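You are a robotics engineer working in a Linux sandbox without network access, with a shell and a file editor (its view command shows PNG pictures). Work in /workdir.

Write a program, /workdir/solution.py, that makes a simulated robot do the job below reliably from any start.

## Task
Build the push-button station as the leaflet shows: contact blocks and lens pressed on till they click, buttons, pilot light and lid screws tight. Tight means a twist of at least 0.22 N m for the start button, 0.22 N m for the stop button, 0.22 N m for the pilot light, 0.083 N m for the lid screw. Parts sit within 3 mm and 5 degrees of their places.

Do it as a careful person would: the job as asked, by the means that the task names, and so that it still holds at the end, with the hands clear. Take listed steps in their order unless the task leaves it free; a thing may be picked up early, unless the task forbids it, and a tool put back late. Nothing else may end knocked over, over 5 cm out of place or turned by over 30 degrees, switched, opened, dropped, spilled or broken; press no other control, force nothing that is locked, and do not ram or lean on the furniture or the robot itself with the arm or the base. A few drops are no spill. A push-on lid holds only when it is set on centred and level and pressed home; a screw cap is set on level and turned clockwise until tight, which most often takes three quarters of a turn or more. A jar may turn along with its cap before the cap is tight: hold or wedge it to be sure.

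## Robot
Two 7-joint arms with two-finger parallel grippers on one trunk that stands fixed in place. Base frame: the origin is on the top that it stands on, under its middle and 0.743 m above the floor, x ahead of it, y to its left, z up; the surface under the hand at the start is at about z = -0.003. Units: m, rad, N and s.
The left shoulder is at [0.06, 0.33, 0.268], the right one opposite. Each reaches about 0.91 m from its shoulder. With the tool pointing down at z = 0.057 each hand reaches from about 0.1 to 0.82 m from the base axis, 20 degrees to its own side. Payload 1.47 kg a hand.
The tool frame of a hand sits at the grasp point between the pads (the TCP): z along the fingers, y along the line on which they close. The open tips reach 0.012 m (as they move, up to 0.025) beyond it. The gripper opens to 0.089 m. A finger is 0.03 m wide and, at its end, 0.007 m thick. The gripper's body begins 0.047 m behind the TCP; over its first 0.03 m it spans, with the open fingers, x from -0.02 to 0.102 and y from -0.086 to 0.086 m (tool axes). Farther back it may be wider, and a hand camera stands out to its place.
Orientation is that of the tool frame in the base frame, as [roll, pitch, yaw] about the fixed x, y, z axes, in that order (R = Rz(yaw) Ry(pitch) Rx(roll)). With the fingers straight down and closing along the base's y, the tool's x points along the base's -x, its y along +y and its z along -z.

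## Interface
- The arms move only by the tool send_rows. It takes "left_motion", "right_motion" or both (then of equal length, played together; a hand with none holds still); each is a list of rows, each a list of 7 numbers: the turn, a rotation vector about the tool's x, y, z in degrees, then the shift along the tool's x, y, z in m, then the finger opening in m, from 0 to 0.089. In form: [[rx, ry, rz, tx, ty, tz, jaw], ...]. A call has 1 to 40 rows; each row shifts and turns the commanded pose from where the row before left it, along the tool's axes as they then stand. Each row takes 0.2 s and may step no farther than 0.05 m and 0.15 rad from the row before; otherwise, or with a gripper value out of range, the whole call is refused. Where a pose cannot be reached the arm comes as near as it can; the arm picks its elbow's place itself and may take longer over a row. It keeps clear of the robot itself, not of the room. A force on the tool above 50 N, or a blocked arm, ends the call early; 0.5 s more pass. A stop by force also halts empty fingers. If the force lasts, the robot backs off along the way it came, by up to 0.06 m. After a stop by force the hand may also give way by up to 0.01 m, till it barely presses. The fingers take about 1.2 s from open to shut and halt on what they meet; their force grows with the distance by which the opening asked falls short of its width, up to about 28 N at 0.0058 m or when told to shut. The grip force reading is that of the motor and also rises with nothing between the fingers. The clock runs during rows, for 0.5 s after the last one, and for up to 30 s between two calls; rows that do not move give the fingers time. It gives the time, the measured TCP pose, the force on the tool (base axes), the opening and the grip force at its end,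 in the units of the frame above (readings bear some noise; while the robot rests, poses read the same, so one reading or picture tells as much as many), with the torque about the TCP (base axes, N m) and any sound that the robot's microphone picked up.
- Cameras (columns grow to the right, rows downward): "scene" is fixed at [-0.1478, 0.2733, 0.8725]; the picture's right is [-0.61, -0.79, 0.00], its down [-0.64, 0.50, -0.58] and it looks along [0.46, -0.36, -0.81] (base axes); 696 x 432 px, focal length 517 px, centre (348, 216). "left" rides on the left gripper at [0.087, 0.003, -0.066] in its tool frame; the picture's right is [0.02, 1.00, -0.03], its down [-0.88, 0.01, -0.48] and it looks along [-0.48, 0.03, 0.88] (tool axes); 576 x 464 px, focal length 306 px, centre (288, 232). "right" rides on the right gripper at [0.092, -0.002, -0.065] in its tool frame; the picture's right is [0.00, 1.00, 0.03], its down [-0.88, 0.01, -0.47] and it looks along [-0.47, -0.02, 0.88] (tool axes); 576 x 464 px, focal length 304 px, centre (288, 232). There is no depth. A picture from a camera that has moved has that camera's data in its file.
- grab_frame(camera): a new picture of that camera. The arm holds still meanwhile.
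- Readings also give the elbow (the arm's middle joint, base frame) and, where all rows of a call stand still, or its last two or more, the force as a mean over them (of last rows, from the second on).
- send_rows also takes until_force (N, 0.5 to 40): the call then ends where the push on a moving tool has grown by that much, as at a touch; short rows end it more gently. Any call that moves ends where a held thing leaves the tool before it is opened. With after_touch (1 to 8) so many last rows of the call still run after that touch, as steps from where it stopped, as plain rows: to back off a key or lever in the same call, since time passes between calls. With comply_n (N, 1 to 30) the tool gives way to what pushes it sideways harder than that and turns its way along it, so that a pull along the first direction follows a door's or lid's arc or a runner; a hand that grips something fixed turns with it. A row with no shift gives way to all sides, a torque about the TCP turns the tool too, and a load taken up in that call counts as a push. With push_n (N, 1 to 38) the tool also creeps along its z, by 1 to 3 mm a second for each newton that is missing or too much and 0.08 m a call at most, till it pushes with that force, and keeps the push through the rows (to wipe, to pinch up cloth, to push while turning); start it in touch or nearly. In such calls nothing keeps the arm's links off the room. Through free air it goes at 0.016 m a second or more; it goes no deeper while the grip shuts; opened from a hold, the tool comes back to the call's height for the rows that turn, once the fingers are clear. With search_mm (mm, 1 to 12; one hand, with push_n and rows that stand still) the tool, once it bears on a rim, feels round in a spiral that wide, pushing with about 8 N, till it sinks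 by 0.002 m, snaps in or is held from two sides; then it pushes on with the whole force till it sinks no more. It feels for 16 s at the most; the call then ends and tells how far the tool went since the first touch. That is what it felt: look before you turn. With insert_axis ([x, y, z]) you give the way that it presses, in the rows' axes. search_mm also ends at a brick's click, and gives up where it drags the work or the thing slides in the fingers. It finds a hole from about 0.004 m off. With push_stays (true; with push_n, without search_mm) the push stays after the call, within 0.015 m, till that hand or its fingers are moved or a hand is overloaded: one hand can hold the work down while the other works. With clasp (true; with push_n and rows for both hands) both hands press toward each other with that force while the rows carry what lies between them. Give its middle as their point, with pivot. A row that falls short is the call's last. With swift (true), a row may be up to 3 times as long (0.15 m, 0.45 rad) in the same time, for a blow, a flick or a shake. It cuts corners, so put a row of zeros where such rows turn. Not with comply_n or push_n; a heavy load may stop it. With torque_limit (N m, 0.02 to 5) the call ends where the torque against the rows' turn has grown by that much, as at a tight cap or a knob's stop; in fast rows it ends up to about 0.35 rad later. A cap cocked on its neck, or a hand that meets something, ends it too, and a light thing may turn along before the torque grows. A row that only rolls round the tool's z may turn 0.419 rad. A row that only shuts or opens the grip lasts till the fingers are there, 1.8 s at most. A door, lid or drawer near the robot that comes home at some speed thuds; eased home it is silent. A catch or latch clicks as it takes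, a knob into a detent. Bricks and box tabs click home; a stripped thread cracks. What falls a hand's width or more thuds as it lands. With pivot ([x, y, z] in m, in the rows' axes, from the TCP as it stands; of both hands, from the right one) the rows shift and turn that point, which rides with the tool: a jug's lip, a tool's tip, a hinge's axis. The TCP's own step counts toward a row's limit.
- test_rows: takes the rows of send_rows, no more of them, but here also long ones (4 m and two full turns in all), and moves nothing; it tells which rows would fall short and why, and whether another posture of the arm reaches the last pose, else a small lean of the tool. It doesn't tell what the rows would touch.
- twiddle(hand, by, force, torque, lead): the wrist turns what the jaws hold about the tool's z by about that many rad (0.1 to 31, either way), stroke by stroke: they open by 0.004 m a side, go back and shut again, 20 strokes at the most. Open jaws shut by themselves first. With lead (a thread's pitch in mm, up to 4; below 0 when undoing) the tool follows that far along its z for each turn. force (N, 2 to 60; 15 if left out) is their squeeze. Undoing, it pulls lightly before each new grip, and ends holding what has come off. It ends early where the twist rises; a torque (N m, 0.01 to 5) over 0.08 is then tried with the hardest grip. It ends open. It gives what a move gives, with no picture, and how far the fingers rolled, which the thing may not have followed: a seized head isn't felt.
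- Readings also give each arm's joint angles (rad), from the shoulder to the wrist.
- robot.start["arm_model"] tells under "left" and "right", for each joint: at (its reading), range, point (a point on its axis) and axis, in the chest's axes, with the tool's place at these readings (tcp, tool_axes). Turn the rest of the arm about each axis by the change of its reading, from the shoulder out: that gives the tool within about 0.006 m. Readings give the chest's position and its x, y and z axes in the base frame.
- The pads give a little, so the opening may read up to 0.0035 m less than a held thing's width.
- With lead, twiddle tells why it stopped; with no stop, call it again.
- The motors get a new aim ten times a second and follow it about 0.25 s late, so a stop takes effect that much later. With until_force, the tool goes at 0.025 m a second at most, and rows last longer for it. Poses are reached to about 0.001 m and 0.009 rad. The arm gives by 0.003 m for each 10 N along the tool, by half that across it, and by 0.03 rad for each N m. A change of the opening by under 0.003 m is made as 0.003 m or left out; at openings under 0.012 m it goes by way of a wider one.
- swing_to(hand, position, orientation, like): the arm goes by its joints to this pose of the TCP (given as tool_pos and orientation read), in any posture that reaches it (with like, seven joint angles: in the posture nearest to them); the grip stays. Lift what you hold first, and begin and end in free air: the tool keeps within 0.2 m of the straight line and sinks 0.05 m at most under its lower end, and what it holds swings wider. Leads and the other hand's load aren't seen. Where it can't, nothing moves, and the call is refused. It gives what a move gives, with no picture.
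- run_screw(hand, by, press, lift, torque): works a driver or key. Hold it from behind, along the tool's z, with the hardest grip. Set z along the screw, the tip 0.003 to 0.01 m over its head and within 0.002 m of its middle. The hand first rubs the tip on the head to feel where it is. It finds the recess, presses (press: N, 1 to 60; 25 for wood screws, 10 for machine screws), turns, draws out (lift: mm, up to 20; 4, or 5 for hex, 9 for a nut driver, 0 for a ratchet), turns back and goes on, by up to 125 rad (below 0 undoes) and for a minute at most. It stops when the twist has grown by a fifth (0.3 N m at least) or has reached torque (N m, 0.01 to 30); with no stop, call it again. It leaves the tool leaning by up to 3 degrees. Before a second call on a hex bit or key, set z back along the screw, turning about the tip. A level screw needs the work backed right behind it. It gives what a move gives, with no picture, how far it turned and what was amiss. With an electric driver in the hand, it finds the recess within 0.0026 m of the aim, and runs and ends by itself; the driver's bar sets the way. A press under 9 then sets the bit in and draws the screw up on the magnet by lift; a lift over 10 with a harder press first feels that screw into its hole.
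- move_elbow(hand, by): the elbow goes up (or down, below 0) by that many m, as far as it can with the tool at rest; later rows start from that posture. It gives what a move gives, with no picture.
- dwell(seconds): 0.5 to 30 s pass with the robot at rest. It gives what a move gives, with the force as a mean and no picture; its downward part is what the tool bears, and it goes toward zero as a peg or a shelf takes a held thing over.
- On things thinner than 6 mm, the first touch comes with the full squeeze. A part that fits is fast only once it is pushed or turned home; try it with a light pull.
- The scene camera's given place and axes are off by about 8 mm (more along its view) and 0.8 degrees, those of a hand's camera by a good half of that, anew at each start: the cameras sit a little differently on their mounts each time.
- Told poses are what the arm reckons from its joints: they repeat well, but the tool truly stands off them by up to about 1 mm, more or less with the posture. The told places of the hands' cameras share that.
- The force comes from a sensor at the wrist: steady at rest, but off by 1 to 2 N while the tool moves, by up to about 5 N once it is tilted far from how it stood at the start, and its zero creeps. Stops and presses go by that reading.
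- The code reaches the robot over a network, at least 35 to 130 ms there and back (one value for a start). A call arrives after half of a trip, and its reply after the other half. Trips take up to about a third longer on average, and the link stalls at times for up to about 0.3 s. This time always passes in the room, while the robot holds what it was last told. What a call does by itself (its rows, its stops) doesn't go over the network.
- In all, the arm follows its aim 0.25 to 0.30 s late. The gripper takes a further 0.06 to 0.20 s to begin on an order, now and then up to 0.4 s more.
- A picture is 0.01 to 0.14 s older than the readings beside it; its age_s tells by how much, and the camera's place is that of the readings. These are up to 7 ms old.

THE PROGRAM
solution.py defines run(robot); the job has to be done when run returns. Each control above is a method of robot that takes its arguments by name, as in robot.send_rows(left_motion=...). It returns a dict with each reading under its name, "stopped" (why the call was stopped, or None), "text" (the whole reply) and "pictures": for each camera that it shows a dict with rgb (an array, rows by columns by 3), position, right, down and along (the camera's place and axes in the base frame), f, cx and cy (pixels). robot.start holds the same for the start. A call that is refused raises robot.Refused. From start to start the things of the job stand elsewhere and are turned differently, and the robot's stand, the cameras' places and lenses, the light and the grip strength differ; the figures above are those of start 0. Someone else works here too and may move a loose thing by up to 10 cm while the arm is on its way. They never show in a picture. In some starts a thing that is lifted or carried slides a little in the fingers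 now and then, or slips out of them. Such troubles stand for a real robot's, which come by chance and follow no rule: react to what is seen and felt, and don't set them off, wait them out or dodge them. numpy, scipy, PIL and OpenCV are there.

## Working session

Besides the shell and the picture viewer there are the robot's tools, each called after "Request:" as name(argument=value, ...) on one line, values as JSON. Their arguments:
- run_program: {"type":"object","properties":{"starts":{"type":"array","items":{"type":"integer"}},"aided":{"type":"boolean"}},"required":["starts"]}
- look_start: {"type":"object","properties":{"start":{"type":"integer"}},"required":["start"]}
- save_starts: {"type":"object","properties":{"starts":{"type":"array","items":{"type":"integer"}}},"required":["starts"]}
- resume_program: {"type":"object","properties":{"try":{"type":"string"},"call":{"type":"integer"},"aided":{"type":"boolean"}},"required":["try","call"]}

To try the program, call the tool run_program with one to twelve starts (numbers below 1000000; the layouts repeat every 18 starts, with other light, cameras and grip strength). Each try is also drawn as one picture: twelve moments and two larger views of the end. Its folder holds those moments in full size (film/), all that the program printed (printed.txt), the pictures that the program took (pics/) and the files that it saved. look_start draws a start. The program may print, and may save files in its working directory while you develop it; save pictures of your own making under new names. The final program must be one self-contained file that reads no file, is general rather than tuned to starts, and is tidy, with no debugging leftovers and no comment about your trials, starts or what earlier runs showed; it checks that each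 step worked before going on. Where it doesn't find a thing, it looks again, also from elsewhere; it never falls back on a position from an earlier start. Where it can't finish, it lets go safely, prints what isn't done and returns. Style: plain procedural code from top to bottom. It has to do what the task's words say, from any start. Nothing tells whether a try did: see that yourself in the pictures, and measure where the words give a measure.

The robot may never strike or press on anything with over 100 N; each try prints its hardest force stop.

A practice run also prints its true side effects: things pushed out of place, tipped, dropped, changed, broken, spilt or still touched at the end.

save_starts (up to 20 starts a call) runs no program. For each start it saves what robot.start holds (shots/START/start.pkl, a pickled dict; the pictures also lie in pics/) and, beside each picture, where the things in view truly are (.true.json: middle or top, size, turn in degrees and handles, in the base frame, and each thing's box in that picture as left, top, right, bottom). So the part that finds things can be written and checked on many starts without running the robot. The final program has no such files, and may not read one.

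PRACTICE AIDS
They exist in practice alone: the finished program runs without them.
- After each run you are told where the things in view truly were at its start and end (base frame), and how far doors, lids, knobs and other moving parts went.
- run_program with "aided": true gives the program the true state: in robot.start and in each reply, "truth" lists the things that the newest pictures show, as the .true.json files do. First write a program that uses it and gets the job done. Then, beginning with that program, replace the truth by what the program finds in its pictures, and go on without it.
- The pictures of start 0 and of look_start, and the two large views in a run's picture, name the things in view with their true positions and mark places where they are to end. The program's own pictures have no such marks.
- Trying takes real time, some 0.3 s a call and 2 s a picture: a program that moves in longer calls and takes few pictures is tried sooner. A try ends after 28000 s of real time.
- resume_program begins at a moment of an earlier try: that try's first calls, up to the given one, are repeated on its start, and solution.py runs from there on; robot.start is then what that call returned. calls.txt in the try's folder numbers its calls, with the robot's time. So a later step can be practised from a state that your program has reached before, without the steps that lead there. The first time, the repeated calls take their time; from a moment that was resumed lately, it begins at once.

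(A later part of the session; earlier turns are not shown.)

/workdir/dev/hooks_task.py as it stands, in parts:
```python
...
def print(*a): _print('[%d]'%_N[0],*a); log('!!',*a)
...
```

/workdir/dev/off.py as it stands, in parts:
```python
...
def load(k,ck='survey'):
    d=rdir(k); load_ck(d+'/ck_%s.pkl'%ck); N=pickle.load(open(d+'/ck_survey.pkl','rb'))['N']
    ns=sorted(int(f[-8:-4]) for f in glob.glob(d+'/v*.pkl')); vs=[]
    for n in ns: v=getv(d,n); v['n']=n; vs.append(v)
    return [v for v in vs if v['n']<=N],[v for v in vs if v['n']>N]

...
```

```bash
cd /workdir && diff <(cat src/p[1-9]*.py) old/solution_057.py
```

```text
714,716c714,716
< def column_room(p, R, jaw):
<     """What the gripper has to spare over the distances that the robot keeps between its boxes and a shoulder's axis."""
<     local = (shoulder(nearest_hand(p)) - np.outer(np.arange(0.03, 0.16, 0.03), EZ) - p) @ R
---
> def column_room(hand, p, R, jaw):
>     """What the gripper has to spare over the distances that the robot keeps between its boxes and the shoulder's axis."""
>     local = (shoulder(hand) - np.outer(np.arange(0.03, 0.16, 0.03), EZ) - p) @ R
1013,1023d1012
< def edge_away(hand):
<     """Takes a hand that the robot itself hems in a step to a side that is open; tells whether it moved."""
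<     (p, R), cloud = tool(hand), obstacles(coarse=True)
<     ends = p + 0.06 * unit([turn(EZ, azimuth)[:, 0] + slope * EZ for slope in (0, 0.7, -0.4) for azimuth in range(-120, 121, 40)])
<     for end in ends[np.argsort(np.abs(ends[:, 2] - p[2]) - from_columns(ends) - 0.3 * ends[:, 0])]:
<         if is_clear(hand, tool(hand), (end, R), cloud) and path_clearance(hand, [end], [R], cloud) > 0.015:
<             if move(hand, end, R, step=0.02)["stopped"] != "out of reach" or norm(tool(hand)[0] - p) > 0.03:
<                 return True
<     return False
< 
< 
1026,1027c1015,1016
<     for _ in range(6):
<         before, q = S["last"], reading(hand, "joint angles")
---
>     for _ in range(5):
>         before = S["last"]
1030,1036c1019
<         if S["last"] is before:
<             going = unwind(hand)
<         elif S["last"]["stopped"] == "out of reach" and np.abs(reading(hand, "joint angles") - q).max() < 0.03:
<             going = norm(tool(hand)[0] - p) > 0.1 and (edge_away(hand) or unwind(hand))
<         else:
<             going = True
<         if not going or "out of reach" not in (S["last"]["stopped"] or "out of reach"):
---
>         if S["last"] is before and not unwind(hand) or "out of reach" not in (S["last"]["stopped"] or "out of reach"):
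1477,1479c1460
<     views = close_ups(hand, place, distance)
<     for farther, leans in ((0.01, (42,)), (0.1, (14, 28, -14, 42))):
<         views += close_ups(hand, place, distance + farther, leans, 4) if len(views) < 2 else []
---
>     views = close_ups(hand, place, distance) or close_ups(hand, place, distance + 0.1, (14, 28, -14, 42))
1484,1485c1465
<         doubt = 0.02 * k + 0.1 * (kind == "screw" and len(views) == 1)
<         fits += [{**fit, "mark": fit["mark"] - doubt} for fit in [fit] + propped(fit, views, others)]
---
>         fits += [{**fit, "mark": fit["mark"] - 0.02 * k} for fit in [fit] + propped(fit, views, others)]
1491,1492c1471,1472
<     Places that were checked in vain before fall back in the queue; after setbacks, a doubtful screw will do."""
<     kind, fits, enough = part["kind"], [], max(0.22 - 0.04 * part.get("setbacks", 0), 0.15)
---
>     Places that were checked in vain before fall back in the queue."""
>     kind, fits = part["kind"], []
1498c1478
<             if fit and (fit["mark"] > 0.45 or fit["merit"] > enough if kind == "screw" else fit["mark"] > 0.3):
---
>             if fit and (fit["mark"] > 0.45 or fit["merit"] > 0.22 if kind == "screw" else fit["mark"] > 0.3):
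1500c1480
<             elif not (fit and kind == "screw" and fit["merit"] > 0.15):
---
>             else:
1540c1520
<         if part["t"] is None and part is not S["base"] and (part["kind"] != "screw" or "from" in part):
---
>         if part["t"] is None and part is not S["base"]:
1680c1660
<             spare = min(column_room(p + height * EZ, R, jaw + 0.01) for height in (0, 0.065))
---
>             spare = min(column_room(hand, p + height * EZ, R, jaw + 0.01) for height in (0, 0.065))
1784,1785d1763
<         if part["kind"] == "screw" and foot_plates()[cell_of(middle(rival))]:
<             return None
1883c1861
<     """Takes the part off the table. Every other try opens the fingers only just wide enough; near the robot they arrive narrow."""
---
>     """Takes the part off the table. Every other try opens the fingers only just wide enough."""
1888,1889d1865
<     if jaw < S["jaw"][hand] and from_columns(p) < 0.2:
<         set_jaw(hand, jaw)
2568,2569c2544
<         if move(hand, tool(hand)[0] + 0.05 * EZ * (tool(hand)[0][2] < 0.3), step=0.01)["stopped"] == "out of reach":
<             edge_away(hand)
---
>         move(hand, tool(hand)[0] + 0.05 * EZ * (tool(hand)[0][2] < 0.3), step=0.01)
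```

```bash
cd /workdir && cat src/p[1-9]*.py > solution.py && cp -r src old/src_c20a && cp solution.py old/solution_061.py && export OMP_NUM_THREADS=1 OPENBLAS_NUM_THREADS=1 && python -c "import solution; print('ok', solution.run)" && grep -n "open(\|np.load\|pickle\|imwrite\|truth" solution.py | head; wc -l solution.py
```

```text
ok <function run at 0x7f8309f55260>
2657 solution.py
```

Request:
run_program(starts=[144,146,147,171], aided=false)

```text
start 144: the program ran to its end; ended at 2019 s after 1207 calls; force stops 0; side effects: none; picture: runs/061_start144/film.png
truly, at the start (base frame, m): button box base middle [0.339, -0.104, 0.024], turned -98.0 degrees; cable grommet middle [0.334, 0.081, 0.006], turned -97.0 degrees; blanking grommet middle [0.457, -0.252, 0.006], turned -76.0 degrees; button box lid middle [0.373, 0.236, 0.015], turned -158.0 degrees; green legend plate middle [0.515, -0.371, -0.001], turned 177.0 degrees; red legend plate middle [0.384, -0.471, -0.001], turned -113.0 degrees; white legend plate middle [0.262, -0.249, -0.001], turned -119.0 degrees; green contact block middle [0.375, -0.3, 0.003], turned 163.0 degrees; red contact block middle [0.477, 0.1, 0.003], turned 89.0 degrees; red contact block middle [0.445, -0.141, 0.003], turned 160.0 degrees; blue contact block middle [0.429, -0.046, 0.003], turned -178.0 degrees; start button middle [0.209, -0.556, 0.013], turned -30.0 degrees; stop button middle [0.431, -0.365, 0.014], turned -80.0 degrees; pilot light middle [0.159, -0.406, 0.013], turned 155.0 degrees; lid screw middle [0.48, -0.07, 0.001], turned -171.0 degrees; lid screw middle [0.464, -0.302, 0.001], turned -61.0 degrees
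truly, at the end (base frame, m): button box base middle [0.289, -0.036, 0.024], turned -89.0 degrees; blanking grommet middle [0.282, -0.132, 0.012], turned -89.0 degrees; button box lid middle [0.289, -0.036, 0.039], turned -89.0 degrees; green legend plate middle [0.286, 0.014, 0.056], turned -89.0 degrees; red legend plate middle [0.287, -0.036, 0.056], turned -89.0 degrees; white legend plate middle [0.287, -0.088, 0.056], turned -89.0 degrees; start button middle [0.292, 0.015, 0.06], turned 70.0 degrees; stop button middle [0.293, -0.036, 0.068], turned 38.0 degrees; pilot light middle [0.294, -0.087, 0.06], turned -139.0 degrees; amber lens middle [0.294, -0.087, 0.077], turned -6.0 degrees; lid screw middle [0.309, -0.124, 0.049], turned 104.0 degrees; lid screw middle [0.306, 0.052, 0.049], turned -177.0 degrees; red screwdriver middle [0.409, -0.561, 0.103], turned -131.0 degrees
The station is built.

start 146: the program ran to its end; ended at 2449 s after 1395 calls; force stops 0; side effects: none; picture: runs/061_start146/film.png
truly, at the start (base frame, m): button box base middle [0.238, -0.035, 0.028], turned 175.0 degrees; cable grommet middle [0.308, 0.045, 0.008], turned 85.0 degrees; button box lid middle [0.408, 0.105, 0.018], turned -103.0 degrees; green legend plate middle [0.366, -0.303, 0.001], turned -12.0 degrees; red legend plate middle [0.101, -0.448, 0.001], turned -153.0 degrees; white legend plate middle [0.296, -0.389, 0.001], turned 177.0 degrees; green contact block middle [0.26, -0.28, 0.005], turned -167.0 degrees; green contact block middle [0.39, -0.171, 0.005], turned 56.0 degrees; red contact block middle [0.335, -0.212, 0.005], turned -59.0 degrees; white contact block middle [0.205, 0.185, 0.005], turned -147.0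 degrees; start button middle [0.432, -0.293, 0.016], turned 97.0 degrees; stop button middle [0.215, -0.208, 0.017], turned 170.0 degrees; pilot light middle [0.288, -0.145, 0.016], turned 87.0 degrees; amber lens middle [0.319, 0.274, 0.007], turned 72.0 degrees; lid screw middle [0.379, -0.454, 0.003], turned -20.0 degrees; lid screw middle [0.381, -0.104, 0.003], turned -67.0 degrees
truly, at the end (base frame, m): button box base middle [0.233, 0.001, 0.028], turned -105.0 degrees; cable grommet middle [0.249, 0.103, 0.015], turned 75.0 degrees; blanking grommet middle [0.198, -0.095, 0.015], turned 75.0 degrees; button box lid middle [0.233, 0.001, 0.043], turned -105.0 degrees; green legend plate middle [0.244, 0.054, 0.061], turned -105.0 degrees; red legend plate middle [0.23, 0.001, 0.061], turned -105.0 degrees; white legend plate middle [0.216, -0.05, 0.061], turned -104.0 degrees; start button middle [0.251, 0.052, 0.065], turned -122.0 degrees; stop button middle [0.237, 0.0, 0.074], turned 6.0 degrees; pilot light middle [0.223, -0.052, 0.066], turned 160.0 degrees; amber lens middle [0.223, -0.052, 0.084], turned 60.0 degrees; lid screw middle [0.275, 0.087, 0.054], turned 154.0 degrees; red screwdriver middle [0.379, -0.54, 0.112], turned -119.0 degrees
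Setback: the screw is not between the fingers
The station is built.

start 147: the program ran to its end; ended at 2393 s after 1343 calls; force stops 0; side effects: none; picture: runs/061_start147/film.png
truly, at the start (base frame, m): button box base middle [0.371, -0.085, 0.018], turned 35.0 degrees; cable grommet middle [0.368, 0.045, 0.0], turned 108.0 degrees; blanking grommet middle [0.335, 0.333, 0.0], turned -163.0 degrees; button box lid middle [0.409, 0.194, 0.009], turned -91.0 degrees; green legend plate middle [0.373, -0.203, -0.007], turned 53.0 degrees; red legend plate middle [0.149, -0.053, -0.007], turned -37.0 degrees; white legend plate middle [0.201, -0.37, -0.007], turned 82.0 degrees; green contact block middle [0.071, 0.227, -0.003], turned 8.0 degrees; green contact block middle [0.289, 0.126, -0.003], turned -20.0 degrees; red contact block middle [0.196, -0.23, -0.003], turned -2.0 degrees; red contact block middle [0.259, 0.214, -0.003], turned 102.0 degrees; white contact block middle [0.473, -0.241, -0.003], turned 22.0 degrees; blue contact block middle [0.068, 0.15, -0.003], turned 79.0 degrees; start button middle [0.556, -0.334, 0.007], turned 93.0 degrees; stop button middle [0.232, -0.503, 0.008], turned -139.0 degrees; pilot light middle [0.357, -0.439, 0.007], turned -175.0 degrees
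truly, at the end (base frame, m): button box base middle [0.314, -0.018, 0.018], turned 92.0 degrees; cable grommet middle [0.327, -0.117, 0.006], turned -88.0 degrees; blanking grommet middle [0.319, 0.082, 0.006], turned -88.0 degrees; button box lid middle [0.315, -0.018, 0.033], turned 92.0 degrees; green legend plate middle [0.32, -0.071, 0.051], turned 92.0 degrees; red legend plate middle [0.317, -0.018, 0.051], turned 93.0 degrees; white legend plate middle [0.316, 0.034, 0.051], turned 92.0 degrees; start button middle [0.312, -0.071, 0.055], turned -144.0 degrees; stop button middle [0.311, -0.018, 0.063], turned -129.0 degrees; pilot light middle [0.309, 0.034, 0.056], turned -175.0 degrees; amber lens middle [0.309, 0.034, 0.073], turned -148.0 degrees; lid screw middle [0.292, 0.073, 0.044], turned -50.0 degrees
Setback: the green block lies otherwise than it seemed to
Setback: the screw is not between the fingers
The station is built.

start 171: the program ran to its end; ended at 2389 s after 1343 calls; force stops 0; side effects: none; picture: runs/061_start171/film.png
truly, at the start (base frame, m): button box base middle [0.157, -0.123, 0.023], turned -86.0 degrees; cable grommet middle [0.303, -0.077, 0.004], turned -21.0 degrees; blanking grommet middle [0.2, -0.295, 0.004], turned -155.0 degrees; button box lid middle [0.404, 0.086, 0.014], turned 99.0 degrees; green legend plate middle [0.484, -0.414, -0.003], turned 38.0 degrees; red legend plate middle [0.438, -0.237, -0.003], turned 50.0 degrees; white legend plate middle [0.195, -0.378, -0.003], turned 180.0 degrees; green contact block middle [0.178, 0.087, 0.001], turned 87.0 degrees; red contact block middle [0.476, -0.098, 0.001], turned -94.0 degrees; red contact block middle [0.066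, 0.156, 0.001], turned -51.0 degrees; white contact block middle [0.486, 0.043, 0.001], turned -128.0 degrees; blue contact block middle [0.275, 0.021, 0.001], turned 71.0 degrees; start button middle [0.352, -0.451, 0.011], turned 150.0 degrees; stop button middle [0.386, -0.125, 0.013], turned 138.0 degrees; pilot light middle [0.45, -0.147, 0.012], turned 44.0 degrees; amber lens middle [0.335, -0.278, 0.003], turned 120.0 degrees
truly, at the end (base frame, m): button box base middle [0.252, -0.016, 0.023], turned -97.0 degrees; cable grommet middle [0.255, 0.086, 0.01], turned -97.0 degrees; blanking grommet middle [0.231, -0.115, 0.01], turned 83.0 degrees; button box lid middle [0.253, -0.016, 0.038], turned -97.0 degrees; green legend plate middle [0.256, 0.037, 0.056], turned -97.0 degrees; red legend plate middle [0.25, -0.016, 0.056], turned -97.0 degrees; white legend plate middle [0.243, -0.069, 0.056], turned -97.0 degrees; start button middle [0.263, 0.036, 0.06], turned -142.0 degrees; stop button middle [0.257, -0.017, 0.069], turned 12.0 degrees; pilot light middle [0.25, -0.069, 0.061], turned 70.0 degrees; amber lens middle [0.25, -0.069, 0.078], turned 116.0 degrees; lid screw middle [0.282, 0.073, 0.049], turned 49.0 degrees; lid screw middle [0.26, -0.109, 0.049], turned 62.0 degrees; red screwdriver middle [0.372, -0.569, 0.106], turned -115.0 degrees
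The station is built.
```

```bash
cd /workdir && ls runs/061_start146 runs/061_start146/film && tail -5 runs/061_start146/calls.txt
```

```text
runs/061_start146:
calls.txt
film
film.png
pics
printed.txt
solution.py

runs/061_start146/film:
00_0s.png
01_52s.png
02_125s.png
03_250s.png
04_392s.png
05_597s.png
06_828s.png
07_1073s.png
08_1321s.png
09_1628s.png
10_2002s.png
11_2449s.png
1389 2443.2 s send_rows
1390 2444.5 s send_rows
1391 2444.6 s grab_frame
1392 2447.1 s swing_to
1393 2449.4 s swing_to
```

View /workdir/runs/061_start146/film.png

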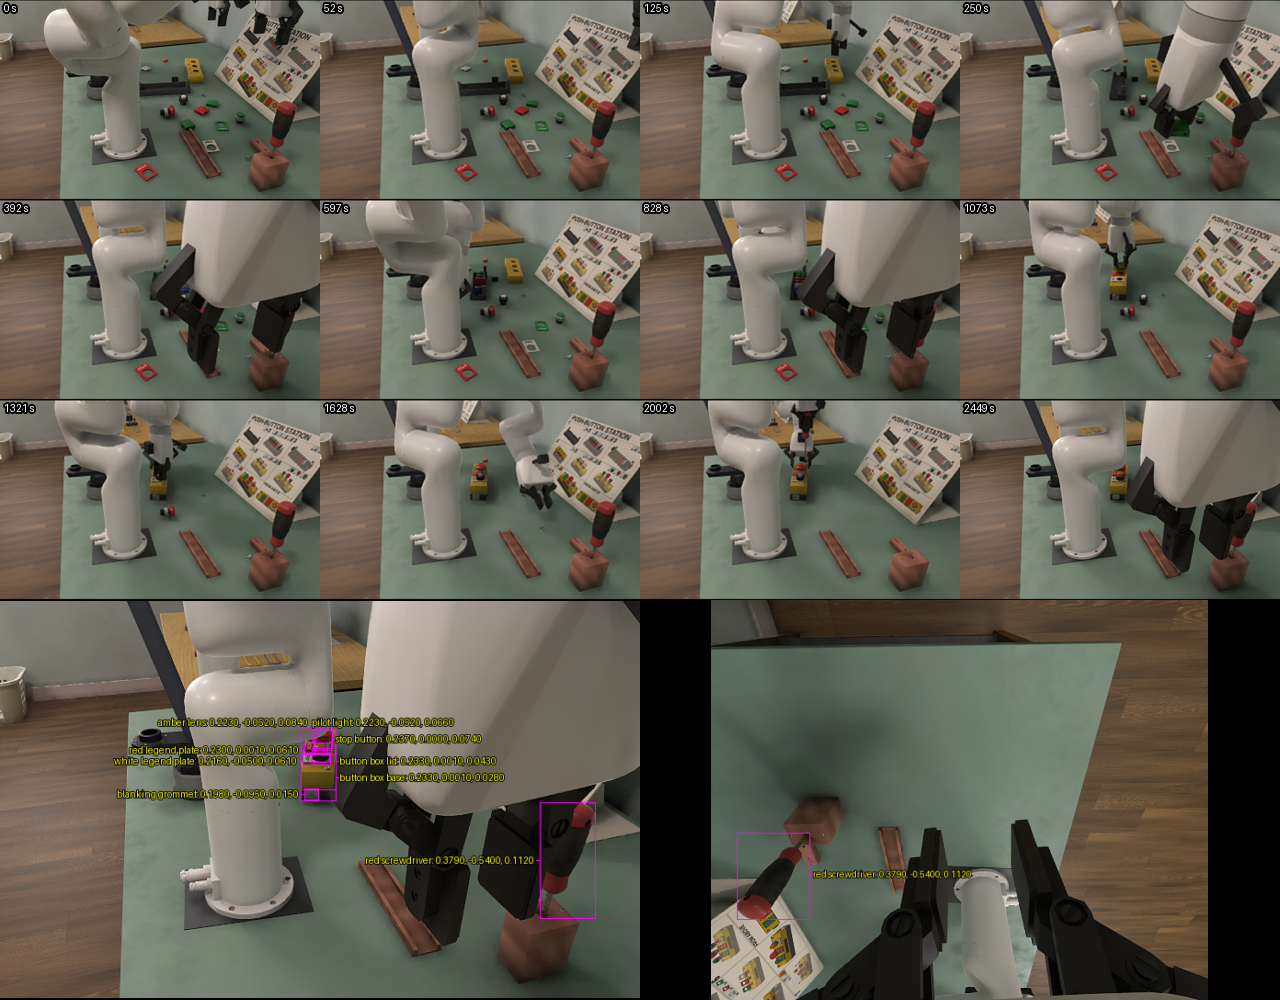

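View /workdir/runs/061_start147/film.png

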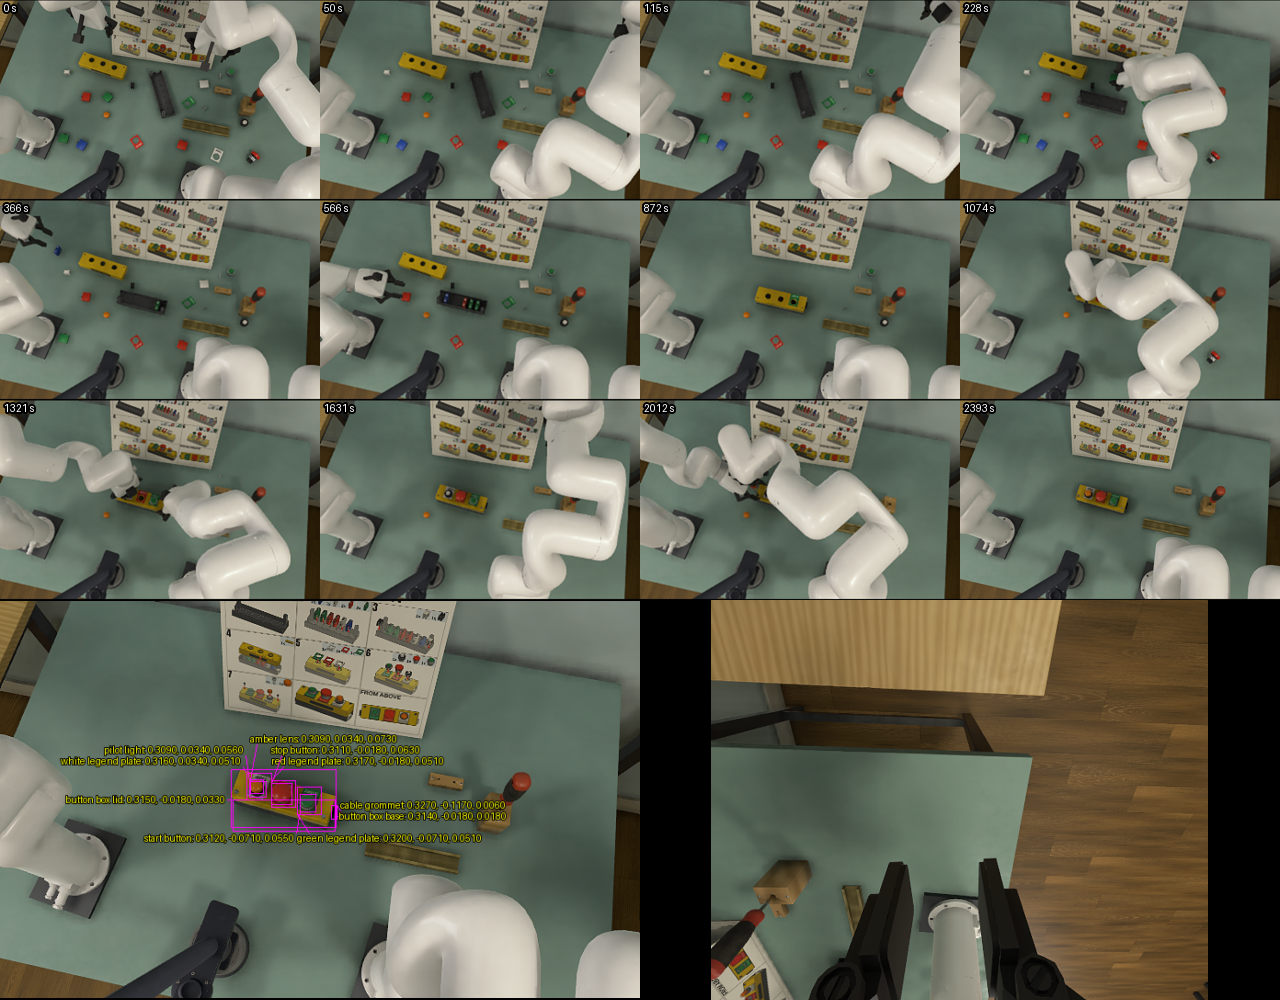

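Request:
run_program(starts=[150,151,154,159,161,174], aided=false)

```text
start 150: the program ran to its end; ended at 2587 s after 1501 calls; force stops 0; side effects: none; picture: runs/062_start150/film.png
truly, at the start (base frame, m): button box base middle [0.406, -0.062, 0.022], turned 142.0 degrees; cable grommet middle [0.213, -0.023, 0.004], turned 78.0 degrees; blanking grommet middle [0.119, 0.118, 0.004], turned 37.0 degrees; button box lid middle [0.428, 0.149, 0.013], turned 102.0 degrees; green legend plate middle [0.371, -0.165, -0.002], turned -103.0 degrees; green contact block middle [0.308, -0.181, 0.001], turned -48.0 degrees; green contact block middle [0.295, 0.247, 0.001], turned -56.0 degrees; red contact block middle [0.201, 0.291, 0.001], turned 22.0 degrees; red contact block middle [0.326, 0.137, 0.001], turned 152.0 degrees; white contact block middle [0.407, 0.34, 0.001], turned 59.0 degrees; blue contact block middle [0.573, 0.253, 0.001], turned 148.0 degrees; start button middle [0.522, -0.397, 0.011], turned 117.0 degrees; stop button middle [0.388, -0.293, 0.012], turned -17.0 degrees; pilot light middle [0.453, -0.262, 0.012], turned -40.0 degrees; amber lens middle [0.307, -0.274, 0.003], turned 46.0 degrees; lid screw middle [0.269, -0.351, -0.001], turned -163.0 degrees
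truly, at the end (base frame, m): button box base middle [0.3, -0.007, 0.022], turned -89.0 degrees; blanking grommet middle [0.294, -0.101, 0.01], turned 91.0 degrees; button box lid middle [0.3, -0.007, 0.036], turned -88.0 degrees; green legend plate middle [0.295, 0.043, 0.053], turned -91.0 degrees; red legend plate middle [0.297, -0.006, 0.053], turned -88.0 degrees; white legend plate middle [0.298, -0.056, 0.053], turned -89.0 degrees; start button middle [0.302, 0.043, 0.057], turned 2.0 degrees; stop button middle [0.304, -0.007, 0.065], turned -82.0 degrees; pilot light middle [0.305, -0.056, 0.057], turned 163.0 degrees; amber lens middle [0.305, -0.056, 0.074], turned 47.0 degrees; lid screw middle [0.316, 0.08, 0.046], turned -14.0 degrees; lid screw middle [0.32, -0.093, 0.046], turned -116.0 degrees; red screwdriver middle [0.317, -0.436, 0.1], turned -87.0 degrees
Setback: the pilot button is not between the fingers
The station is built.

start 151: the program ran to its end; ended at 2504 s after 1486 calls; force stops 0; side effects: none; picture: runs/062_start151/film.png
truly, at the start (base frame, m): button box base middle [0.274, 0.199, 0.023], turned 168.0 degrees; cable grommet middle [0.395, 0.083, 0.003], turned -2.0 degrees; blanking grommet middle [0.29, -0.027, 0.003], turned -172.0 degrees; button box lid middle [0.532, 0.334, 0.013], turned -169.0 degrees; green legend plate middle [0.249, -0.376, -0.004], turned 65.0 degrees; red legend plate middle [0.482, 0.015, -0.004], turned -111.0 degrees; white legend plate middle [0.226, -0.083, -0.004], turned -107.0 degrees; green contact block middle [0.503, 0.412, 0.0], turned 18.0 degrees; green contact block middle [0.288, 0.424, 0.0], turned 94.0 degrees; red contact block middle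 [0.349, 0.285, 0.0], turned 17.0 degrees; red contact block middle [0.471, -0.041, 0.0], turned -111.0 degrees; white contact block middle [0.41, 0.033, 0.0], turned 177.0 degrees; blue contact block middle [0.265, 0.293, 0.0], turned 162.0 degrees; start button middle [0.396, -0.254, 0.01], turned -121.0 degrees; stop button middle [0.487, -0.348, 0.012], turned 36.0 degrees; pilot light middle [0.581, -0.279, 0.011], turned -24.0 degrees
truly, at the end (base frame, m): button box base middle [0.244, 0.073, 0.023], turned -105.0 degrees; cable grommet middle [0.261, 0.175, 0.01], turned -105.0 degrees; blanking grommet middle [0.209, -0.026, 0.01], turned 75.0 degrees; button box lid middle [0.244, 0.072, 0.038], turned -105.0 degrees; green legend plate middle [0.256, 0.126, 0.057], turned -105.0 degrees; red legend plate middle [0.241, 0.073, 0.057], turned -105.0 degrees; white legend plate middle [0.227, 0.02, 0.057], turned -108.0 degrees; start button middle [0.262, 0.124, 0.061], turned 166.0 degrees; stop button middle [0.248, 0.071, 0.07], turned -122.0 degrees; pilot light middle [0.235, 0.018, 0.062], turned 21.0 degrees; amber lens middle [0.235, 0.018, 0.08], turned -104.0 degrees; lid screw middle [0.288, 0.159, 0.05], turned -5.0 degrees
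Setback: the lid slipped out of the fingers
Setback: the start button is not as it was
The station is built.

start 154: the program ran to its end; ended at 2522 s after 1458 calls; force stops 0; side effects: none; picture: runs/062_start154/film.png
truly, at the start (base frame, m): button box base middle [0.39, -0.099, 0.018], turned -58.0 degrees; cable grommet middle [0.2, -0.045, -0.001], turned 74.0 degrees; blanking grommet middle [0.08, 0.047, -0.001], turned 21.0 degrees; button box lid middle [0.396, 0.117, 0.009], turned -39.0 degrees; green legend plate middle [0.359, -0.395, -0.008], turned -176.0 degrees; red legend plate middle [0.243, 0.075, -0.008], turned 146.0 degrees; white legend plate middle [0.184, -0.264, -0.008], turned 18.0 degrees; green contact block middle [0.491, -0.028, -0.004], turned 10.0 degrees; green contact block middle [0.129, 0.231, -0.004], turned -45.0 degrees; red contact block middle [0.127, 0.15, -0.004], turned -99.0 degrees; red contact block middle [0.4, 0.284, -0.004], turned 140.0 degrees; white contact block middle [0.26, -0.107, -0.004], turned -151.0 degrees; blue contact block middle [0.248, 0.175, -0.004], turned 107.0 degrees; start button middle [0.354, -0.28, 0.006], turned -120.0 degrees; stop button middle [0.16, -0.132, 0.008], turned -73.0 degrees; pilot light middle [0.382, -0.234, 0.007], turned 145.0 degrees
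truly, at the end (base frame, m): button box base middle [0.341, -0.029, 0.018], turned 90.0 degrees; cable grommet middle [0.35, -0.131, 0.005], turned 90.0 degrees; button box lid middle [0.341, -0.03, 0.034], turned 91.0 degrees; green legend plate middle [0.345, -0.084, 0.052], turned 90.0 degrees; red legend plate middle [0.344, -0.03, 0.052], turned 90.0 degrees; white legend plate middle [0.344, 0.024, 0.052], turned 88.0 degrees; start button middle [0.338, -0.084, 0.056], turned 35.0 degrees; stop button middle [0.337, -0.03, 0.064], turned 77.0 degrees; pilot light middle [0.337, 0.024, 0.057], turned -38.0 degrees; amber lens middle [0.337, 0.024, 0.075], turned -88.0 degrees; lid screw middle [0.321, 0.064, 0.045], turned 144.0 degrees
Setback: the blue block is not between the fingers
The station is built.

start 159: the program ran to its end; ended at 2410 s after 1392 calls; force stops 0; side effects: none; picture: runs/062_start159/film.png
truly, at the start (base frame, m): button box base middle [0.173, 0.149, 0.023], turned 87.0 degrees; cable grommet middle [0.328, 0.292, 0.005], turned 45.0 degrees; blanking grommet middle [0.083, 0.19, 0.005], turned 147.0 degrees; button box lid middle [0.382, 0.049, 0.014], turned -54.0 degrees; green legend plate middle [0.461, -0.14, -0.002], turned -53.0 degrees; red legend plate middle [0.221, -0.096, -0.002], turned -3.0 degrees; white legend plate middle [0.275, -0.345, -0.002], turned 73.0 degrees; green contact block middle [0.377, 0.272, 0.002], turned 22.0 degrees; green contact block middle [0.475, 0.2, 0.002], turned -154.0 degrees; red contact block middle [0.353, 0.395, 0.002], turned 132.0 degrees; red contact block middle [0.412, 0.213, 0.002], turned 105.0 degrees; white contact block middle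 [0.506, 0.364, 0.002], turned -59.0 degrees; blue contact block middle [0.169, 0.004, 0.002], turned -116.0 degrees; start button middle [0.46, -0.279, 0.012], turned -67.0 degrees; stop button middle [0.386, -0.128, 0.013], turned -69.0 degrees; pilot light middle [0.361, -0.244, 0.012], turned -167.0 degrees
truly, at the end (base frame, m): button box base middle [0.248, 0.077, 0.023], turned 85.0 degrees; blanking grommet middle [0.266, 0.174, 0.011], turned 85.0 degrees; button box lid middle [0.248, 0.076, 0.038], turned 85.0 degrees; green legend plate middle [0.247, 0.024, 0.056], turned 85.0 degrees; red legend plate middle [0.251, 0.075, 0.056], turned 85.0 degrees; white legend plate middle [0.256, 0.128, 0.056], turned 84.0 degrees; start button middle [0.24, 0.024, 0.06], turned -148.0 degrees; stop button middle [0.244, 0.076, 0.068], turned -83.0 degrees; pilot light middle [0.249, 0.128, 0.06], turned 78.0 degrees; amber lens middle [0.249, 0.128, 0.078], turned 85.0 degrees; lid screw middle [0.237, 0.168, 0.049], turned 114.0 degrees
Setback: the left arm did not get through
The station is built.

start 161: the program ran to its end; ended at 2940 s after 1625 calls; force stops 0; side effects: none; picture: runs/062_start161/film.png
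truly, at the start (base frame, m): button box base middle [0.409, 0.094, 0.025], turned -23.0 degrees; cable grommet middle [0.243, -0.337, 0.006], turned -131.0 degrees; blanking grommet middle [0.148, 0.289, 0.006], turned 123.0 degrees; button box lid middle [0.248, 0.502, 0.016], turned -152.0 degrees; green legend plate middle [0.244, -0.054, 0.001], turned 7.0 degrees; red legend plate middle [0.206, -0.024, -0.001], turned 157.0 degrees; white legend plate middle [0.255, 0.173, -0.001], turned 101.0 degrees; green contact block middle [0.449, -0.031, 0.002], turned -112.0 degrees; green contact block middle [0.2, 0.253, 0.002], turned 172.0 degrees; red contact block middle [0.346, 0.241, 0.002], turned -150.0 degrees; red contact block middle [0.418, 0.198, 0.002], turned 116.0 degrees; white contact block middle [0.41, 0.392, 0.002], turned -64.0 degrees; blue contact block middle [0.266, 0.299, 0.002], turned -90.0 degrees; start button middle [0.363, -0.055, 0.013], turned 87.0 degrees; stop button middle [0.421, -0.177, 0.014], turned -77.0 degrees; pilot light middle [0.44, -0.098, 0.014], turned -38.0 degrees
truly, at the end (base frame, m): button box base middle [0.332, 0.083, 0.025], turned -104.0 degrees; cable grommet middle [0.349, 0.186, 0.012], turned 76.0 degrees; blanking grommet middle [0.298, -0.014, 0.012], turned 76.0 degrees; button box lid middle [0.333, 0.083, 0.041], turned -104.0 degrees; green legend plate middle [0.343, 0.136, 0.059], turned -104.0 degrees; red legend plate middle [0.33, 0.084, 0.059], turned -105.0 degrees; white legend plate middle [0.316, 0.03, 0.059], turned -103.0 degrees; start button middle [0.35, 0.134, 0.063], turned -134.0 degrees; stop button middle [0.337, 0.082, 0.072], turned -152.0 degrees; pilot light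 middle [0.323, 0.029, 0.064], turned 97.0 degrees; amber lens middle [0.323, 0.029, 0.082], turned -133.0 degrees; lid screw middle [0.375, 0.17, 0.052], turned 95.0 degrees
Setback: the white plate slipped out of the fingers
Setback: the white plate does not sit in its place
Setback: the white plate does not sit in its place
Setback: the screw lies otherwise than it seemed to
Setback: the fingers did not get to the screw
Setback: the screw is not between the fingers
The station is built.

start 174: the program ran to its end; ended at 2634 s after 1538 calls; force stops 0; side effects: none; picture: runs/062_start174/film.png
truly, at the start (base frame, m): button box base middle [0.375, -0.304, 0.021], turned 150.0 degrees; cable grommet middle [0.193, 0.104, 0.003], turned -73.0 degrees; blanking grommet middle [0.292, -0.09, 0.003], turned 93.0 degrees; button box lid middle [0.46, 0.026, 0.012], turned -72.0 degrees; red legend plate middle [0.17, -0.29, -0.003], turned 66.0 degrees; white legend plate middle [0.335, -0.445, -0.003], turned 138.0 degrees; green contact block middle [0.489, -0.122, 0.0], turned -136.0 degrees; green contact block middle [0.105, 0.12, 0.0], turned 40.0 degrees; red contact block middle [0.191, -0.146, 0.0], turned 44.0 degrees; red contact block middle [0.348, -0.051, 0.0], turned 24.0 degrees; white contact block middle [0.43, -0.197, 0.0], turned 88.0 degrees; blue contact block middle [0.286, -0.152, 0.0], turned -135.0 degrees; stop button middle [0.23, -0.216, 0.011], turned 149.0 degrees; pilot light middle [0.158, -0.222, 0.011], turned 85.0 degrees; amber lens middle [0.364, -0.126, 0.002], turned -155.0 degrees; lid screw middle [0.433, -0.512, -0.002], turned -7.0 degrees
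truly, at the end (base frame, m): button box base middle [0.25, -0.002, 0.021], turned -102.0 degrees; cable grommet middle [0.261, 0.093, 0.009], turned -102.0 degrees; button box lid middle [0.251, -0.002, 0.035], turned -102.0 degrees; green legend plate middle [0.258, 0.047, 0.052], turned -102.0 degrees; red legend plate middle [0.248, -0.002, 0.052], turned -102.0 degrees; white legend plate middle [0.238, -0.051, 0.052], turned -102.0 degrees; start button middle [0.264, 0.046, 0.056], turned -175.0 degrees; stop button middle [0.254, -0.003, 0.064], turned -21.0 degrees; pilot light middle [0.244, -0.051, 0.056], turned 11.0 degrees; amber lens middle [0.244, -0.051, 0.073], turned -139.0 degrees; lid screw middle [0.286, 0.079, 0.046], turned -107.0 degrees; red screwdriver middle [0.357, -0.552, 0.099], turned -118.0 degrees
Setback: the green plate may have tipped as it was set down
The station is built.
```

```bash
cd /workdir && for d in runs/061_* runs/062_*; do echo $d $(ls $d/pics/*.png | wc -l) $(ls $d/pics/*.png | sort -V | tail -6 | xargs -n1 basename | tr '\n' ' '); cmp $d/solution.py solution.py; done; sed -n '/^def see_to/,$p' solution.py
```

```text
runs/061_start144 138 1242_right.png 1244_right.png 1246_right.png 1252_left.png 1260_left.png 1270_left.png
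runs/061_start146 177 1431_right.png 1435_right.png 1437_right.png 1443_right.png 1451_right.png 1459_right.png
runs/061_start147 163 1381_right.png 1383_right.png 1386_right.png 1391_right.png 1399_right.png 1408_right.png
runs/061_start171 156 1377_right.png 1380_right.png 1382_right.png 1389_left.png 1397_left.png 1406_left.png
runs/062_start150 171 1538_right.png 1540_right.png 1542_right.png 1549_left.png 1557_left.png 1566_left.png
runs/062_start151 174 1511_right.png 1516_right.png 1519_right.png 1527_right.png 1538_right.png 1541_right.png
runs/062_start154 175 1489_left.png 1498_left.png 1503_left.png 1506_left.png 1514_left.png 1523_left.png
runs/062_start159 167 1420_right.png 1429_right.png 1434_right.png 1437_right.png 1445_right.png 1454_right.png
runs/062_start161 248 1651_right.png 1655_right.png 1659_right.png 1669_right.png 1680_right.png 1683_right.png
runs/062_start174 178 1579_right.png 1581_right.png 1583_right.png 1588_right.png 1596_right.png 1605_right.png
def see_to(action, parts, state):
    """Works through the parts till each has reached the state."""
    for _ in range(5):
        for part in parts:
            for _ in range(2):
                if not part.get(state) and not attempt(action, part):
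                    part["setbacks"] = part.get("setbacks", 0) + 1
                    need(S["in a row"] < 14, "nothing works any more")
    need(all(part.get(state) for part in parts), "a step failed again and again")


def build():
    survey()
    for parts in S["steps"]:
        kind = family(parts[0]["kind"])
        if kind in ("block", "grommet", "lid"):
            attempt(place_station) or attempt(place_station)
        see_to(install, parts, "seated")
        if kind == "screw":
            need(any(attempt(tighten_screws, parts) for _ in range(8)), "the screwdriver's work failed again and again")
        else:
            see_to(tighten_button if kind == "button" else press_home, parts, "fast")
        if kind in ("block", "grommet"):
            press_again(S["steps"][0])
        release()


def run(robot):
    begin(robot)
    try:
        build()
    except Exception as reason:
        print("Stopped:", reason)
    if not any(attempt(park, S["working"]) for _ in range(3)):
        lay_down()
    undone = [part["kind"] for part in S["parts"][1:-1] if not (part.get("seated") and part["fast"])]
    print("Not done: " + ", ".join(undone) if undone else "The station is built.")
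```

```bash
cd /workdir && export OMP_NUM_THREADS=1 OPENBLAS_NUM_THREADS=1 && cat runs/061_start146/pics/1459_right.json | head -40 && cat > dev/endpics.py <<'E'
import glob,json,re,numpy as np
from PIL import Image,ImageDraw
B={144:(.289,-.036,.024,-89),146:(.233,.001,.028,-105),147:(.314,-.018,.018,92),171:(.252,-.016,.023,-97),150:(.3,-.007,.022,-89),151:(.244,.073,.023,-105),154:(.341,-.029,.018,90),159:(.248,.077,.023,85),161:(.332,.083,.025,-104),174:(.25,-.002,.021,-102)}
for part,keys in enumerate((list(B)[:5],list(B)[5:])):
    sheet=Image.new('RGB',(4*432,5*348))
    for r,s in enumerate(keys):
        d=glob.glob(f'runs/06[12]_start{s}')[0]
        fs=sorted(glob.glob(d+'/pics/*.png'),key=lambda f:int(re.findall(r'(\d+)_\w+\.png',f)[-1]))
        good=[]
        for f in fs[::-1]:
            j=json.load(open(f[:-4]+'.json'))
            if 'scene' in f: continue
            j=j.get('camera',j) if isinstance(j.get('camera'),dict) else j
            v=np.array(B[s][:3])+[0,0,.03]-np.array(j['position'])
            z=v@j['along']
            if 0<z<.3 and abs(v@j['right'])/z<.6 and abs(v@j['down'])/z<.6: good.append(f)
            if len(good)==4: break
        for c,f in enumerate(good):
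            im=Image.open(f).convert('RGB').resize((432,348),Image.LANCZOS)
            ImageDraw.Draw(im).text((4,4),f'{s} {f.split("/")[-1]}',fill=(255,255,0))
            sheet.paste(im,(c*432,r*348))
    sheet.save(f'v/end_{part}.png')
E
python dev/endpics.py
```

```text
{"position": [0.2651, 0.0231, 0.2273], "right": [0.8135, -0.5812, 0.0209], "down": [-0.494, -0.6718, 0.552], "along": [-0.3067, -0.4594, -0.8336], "f": 320.7, "cx": 288.0, "cy": 232.0, "age_s": 0.025}
```

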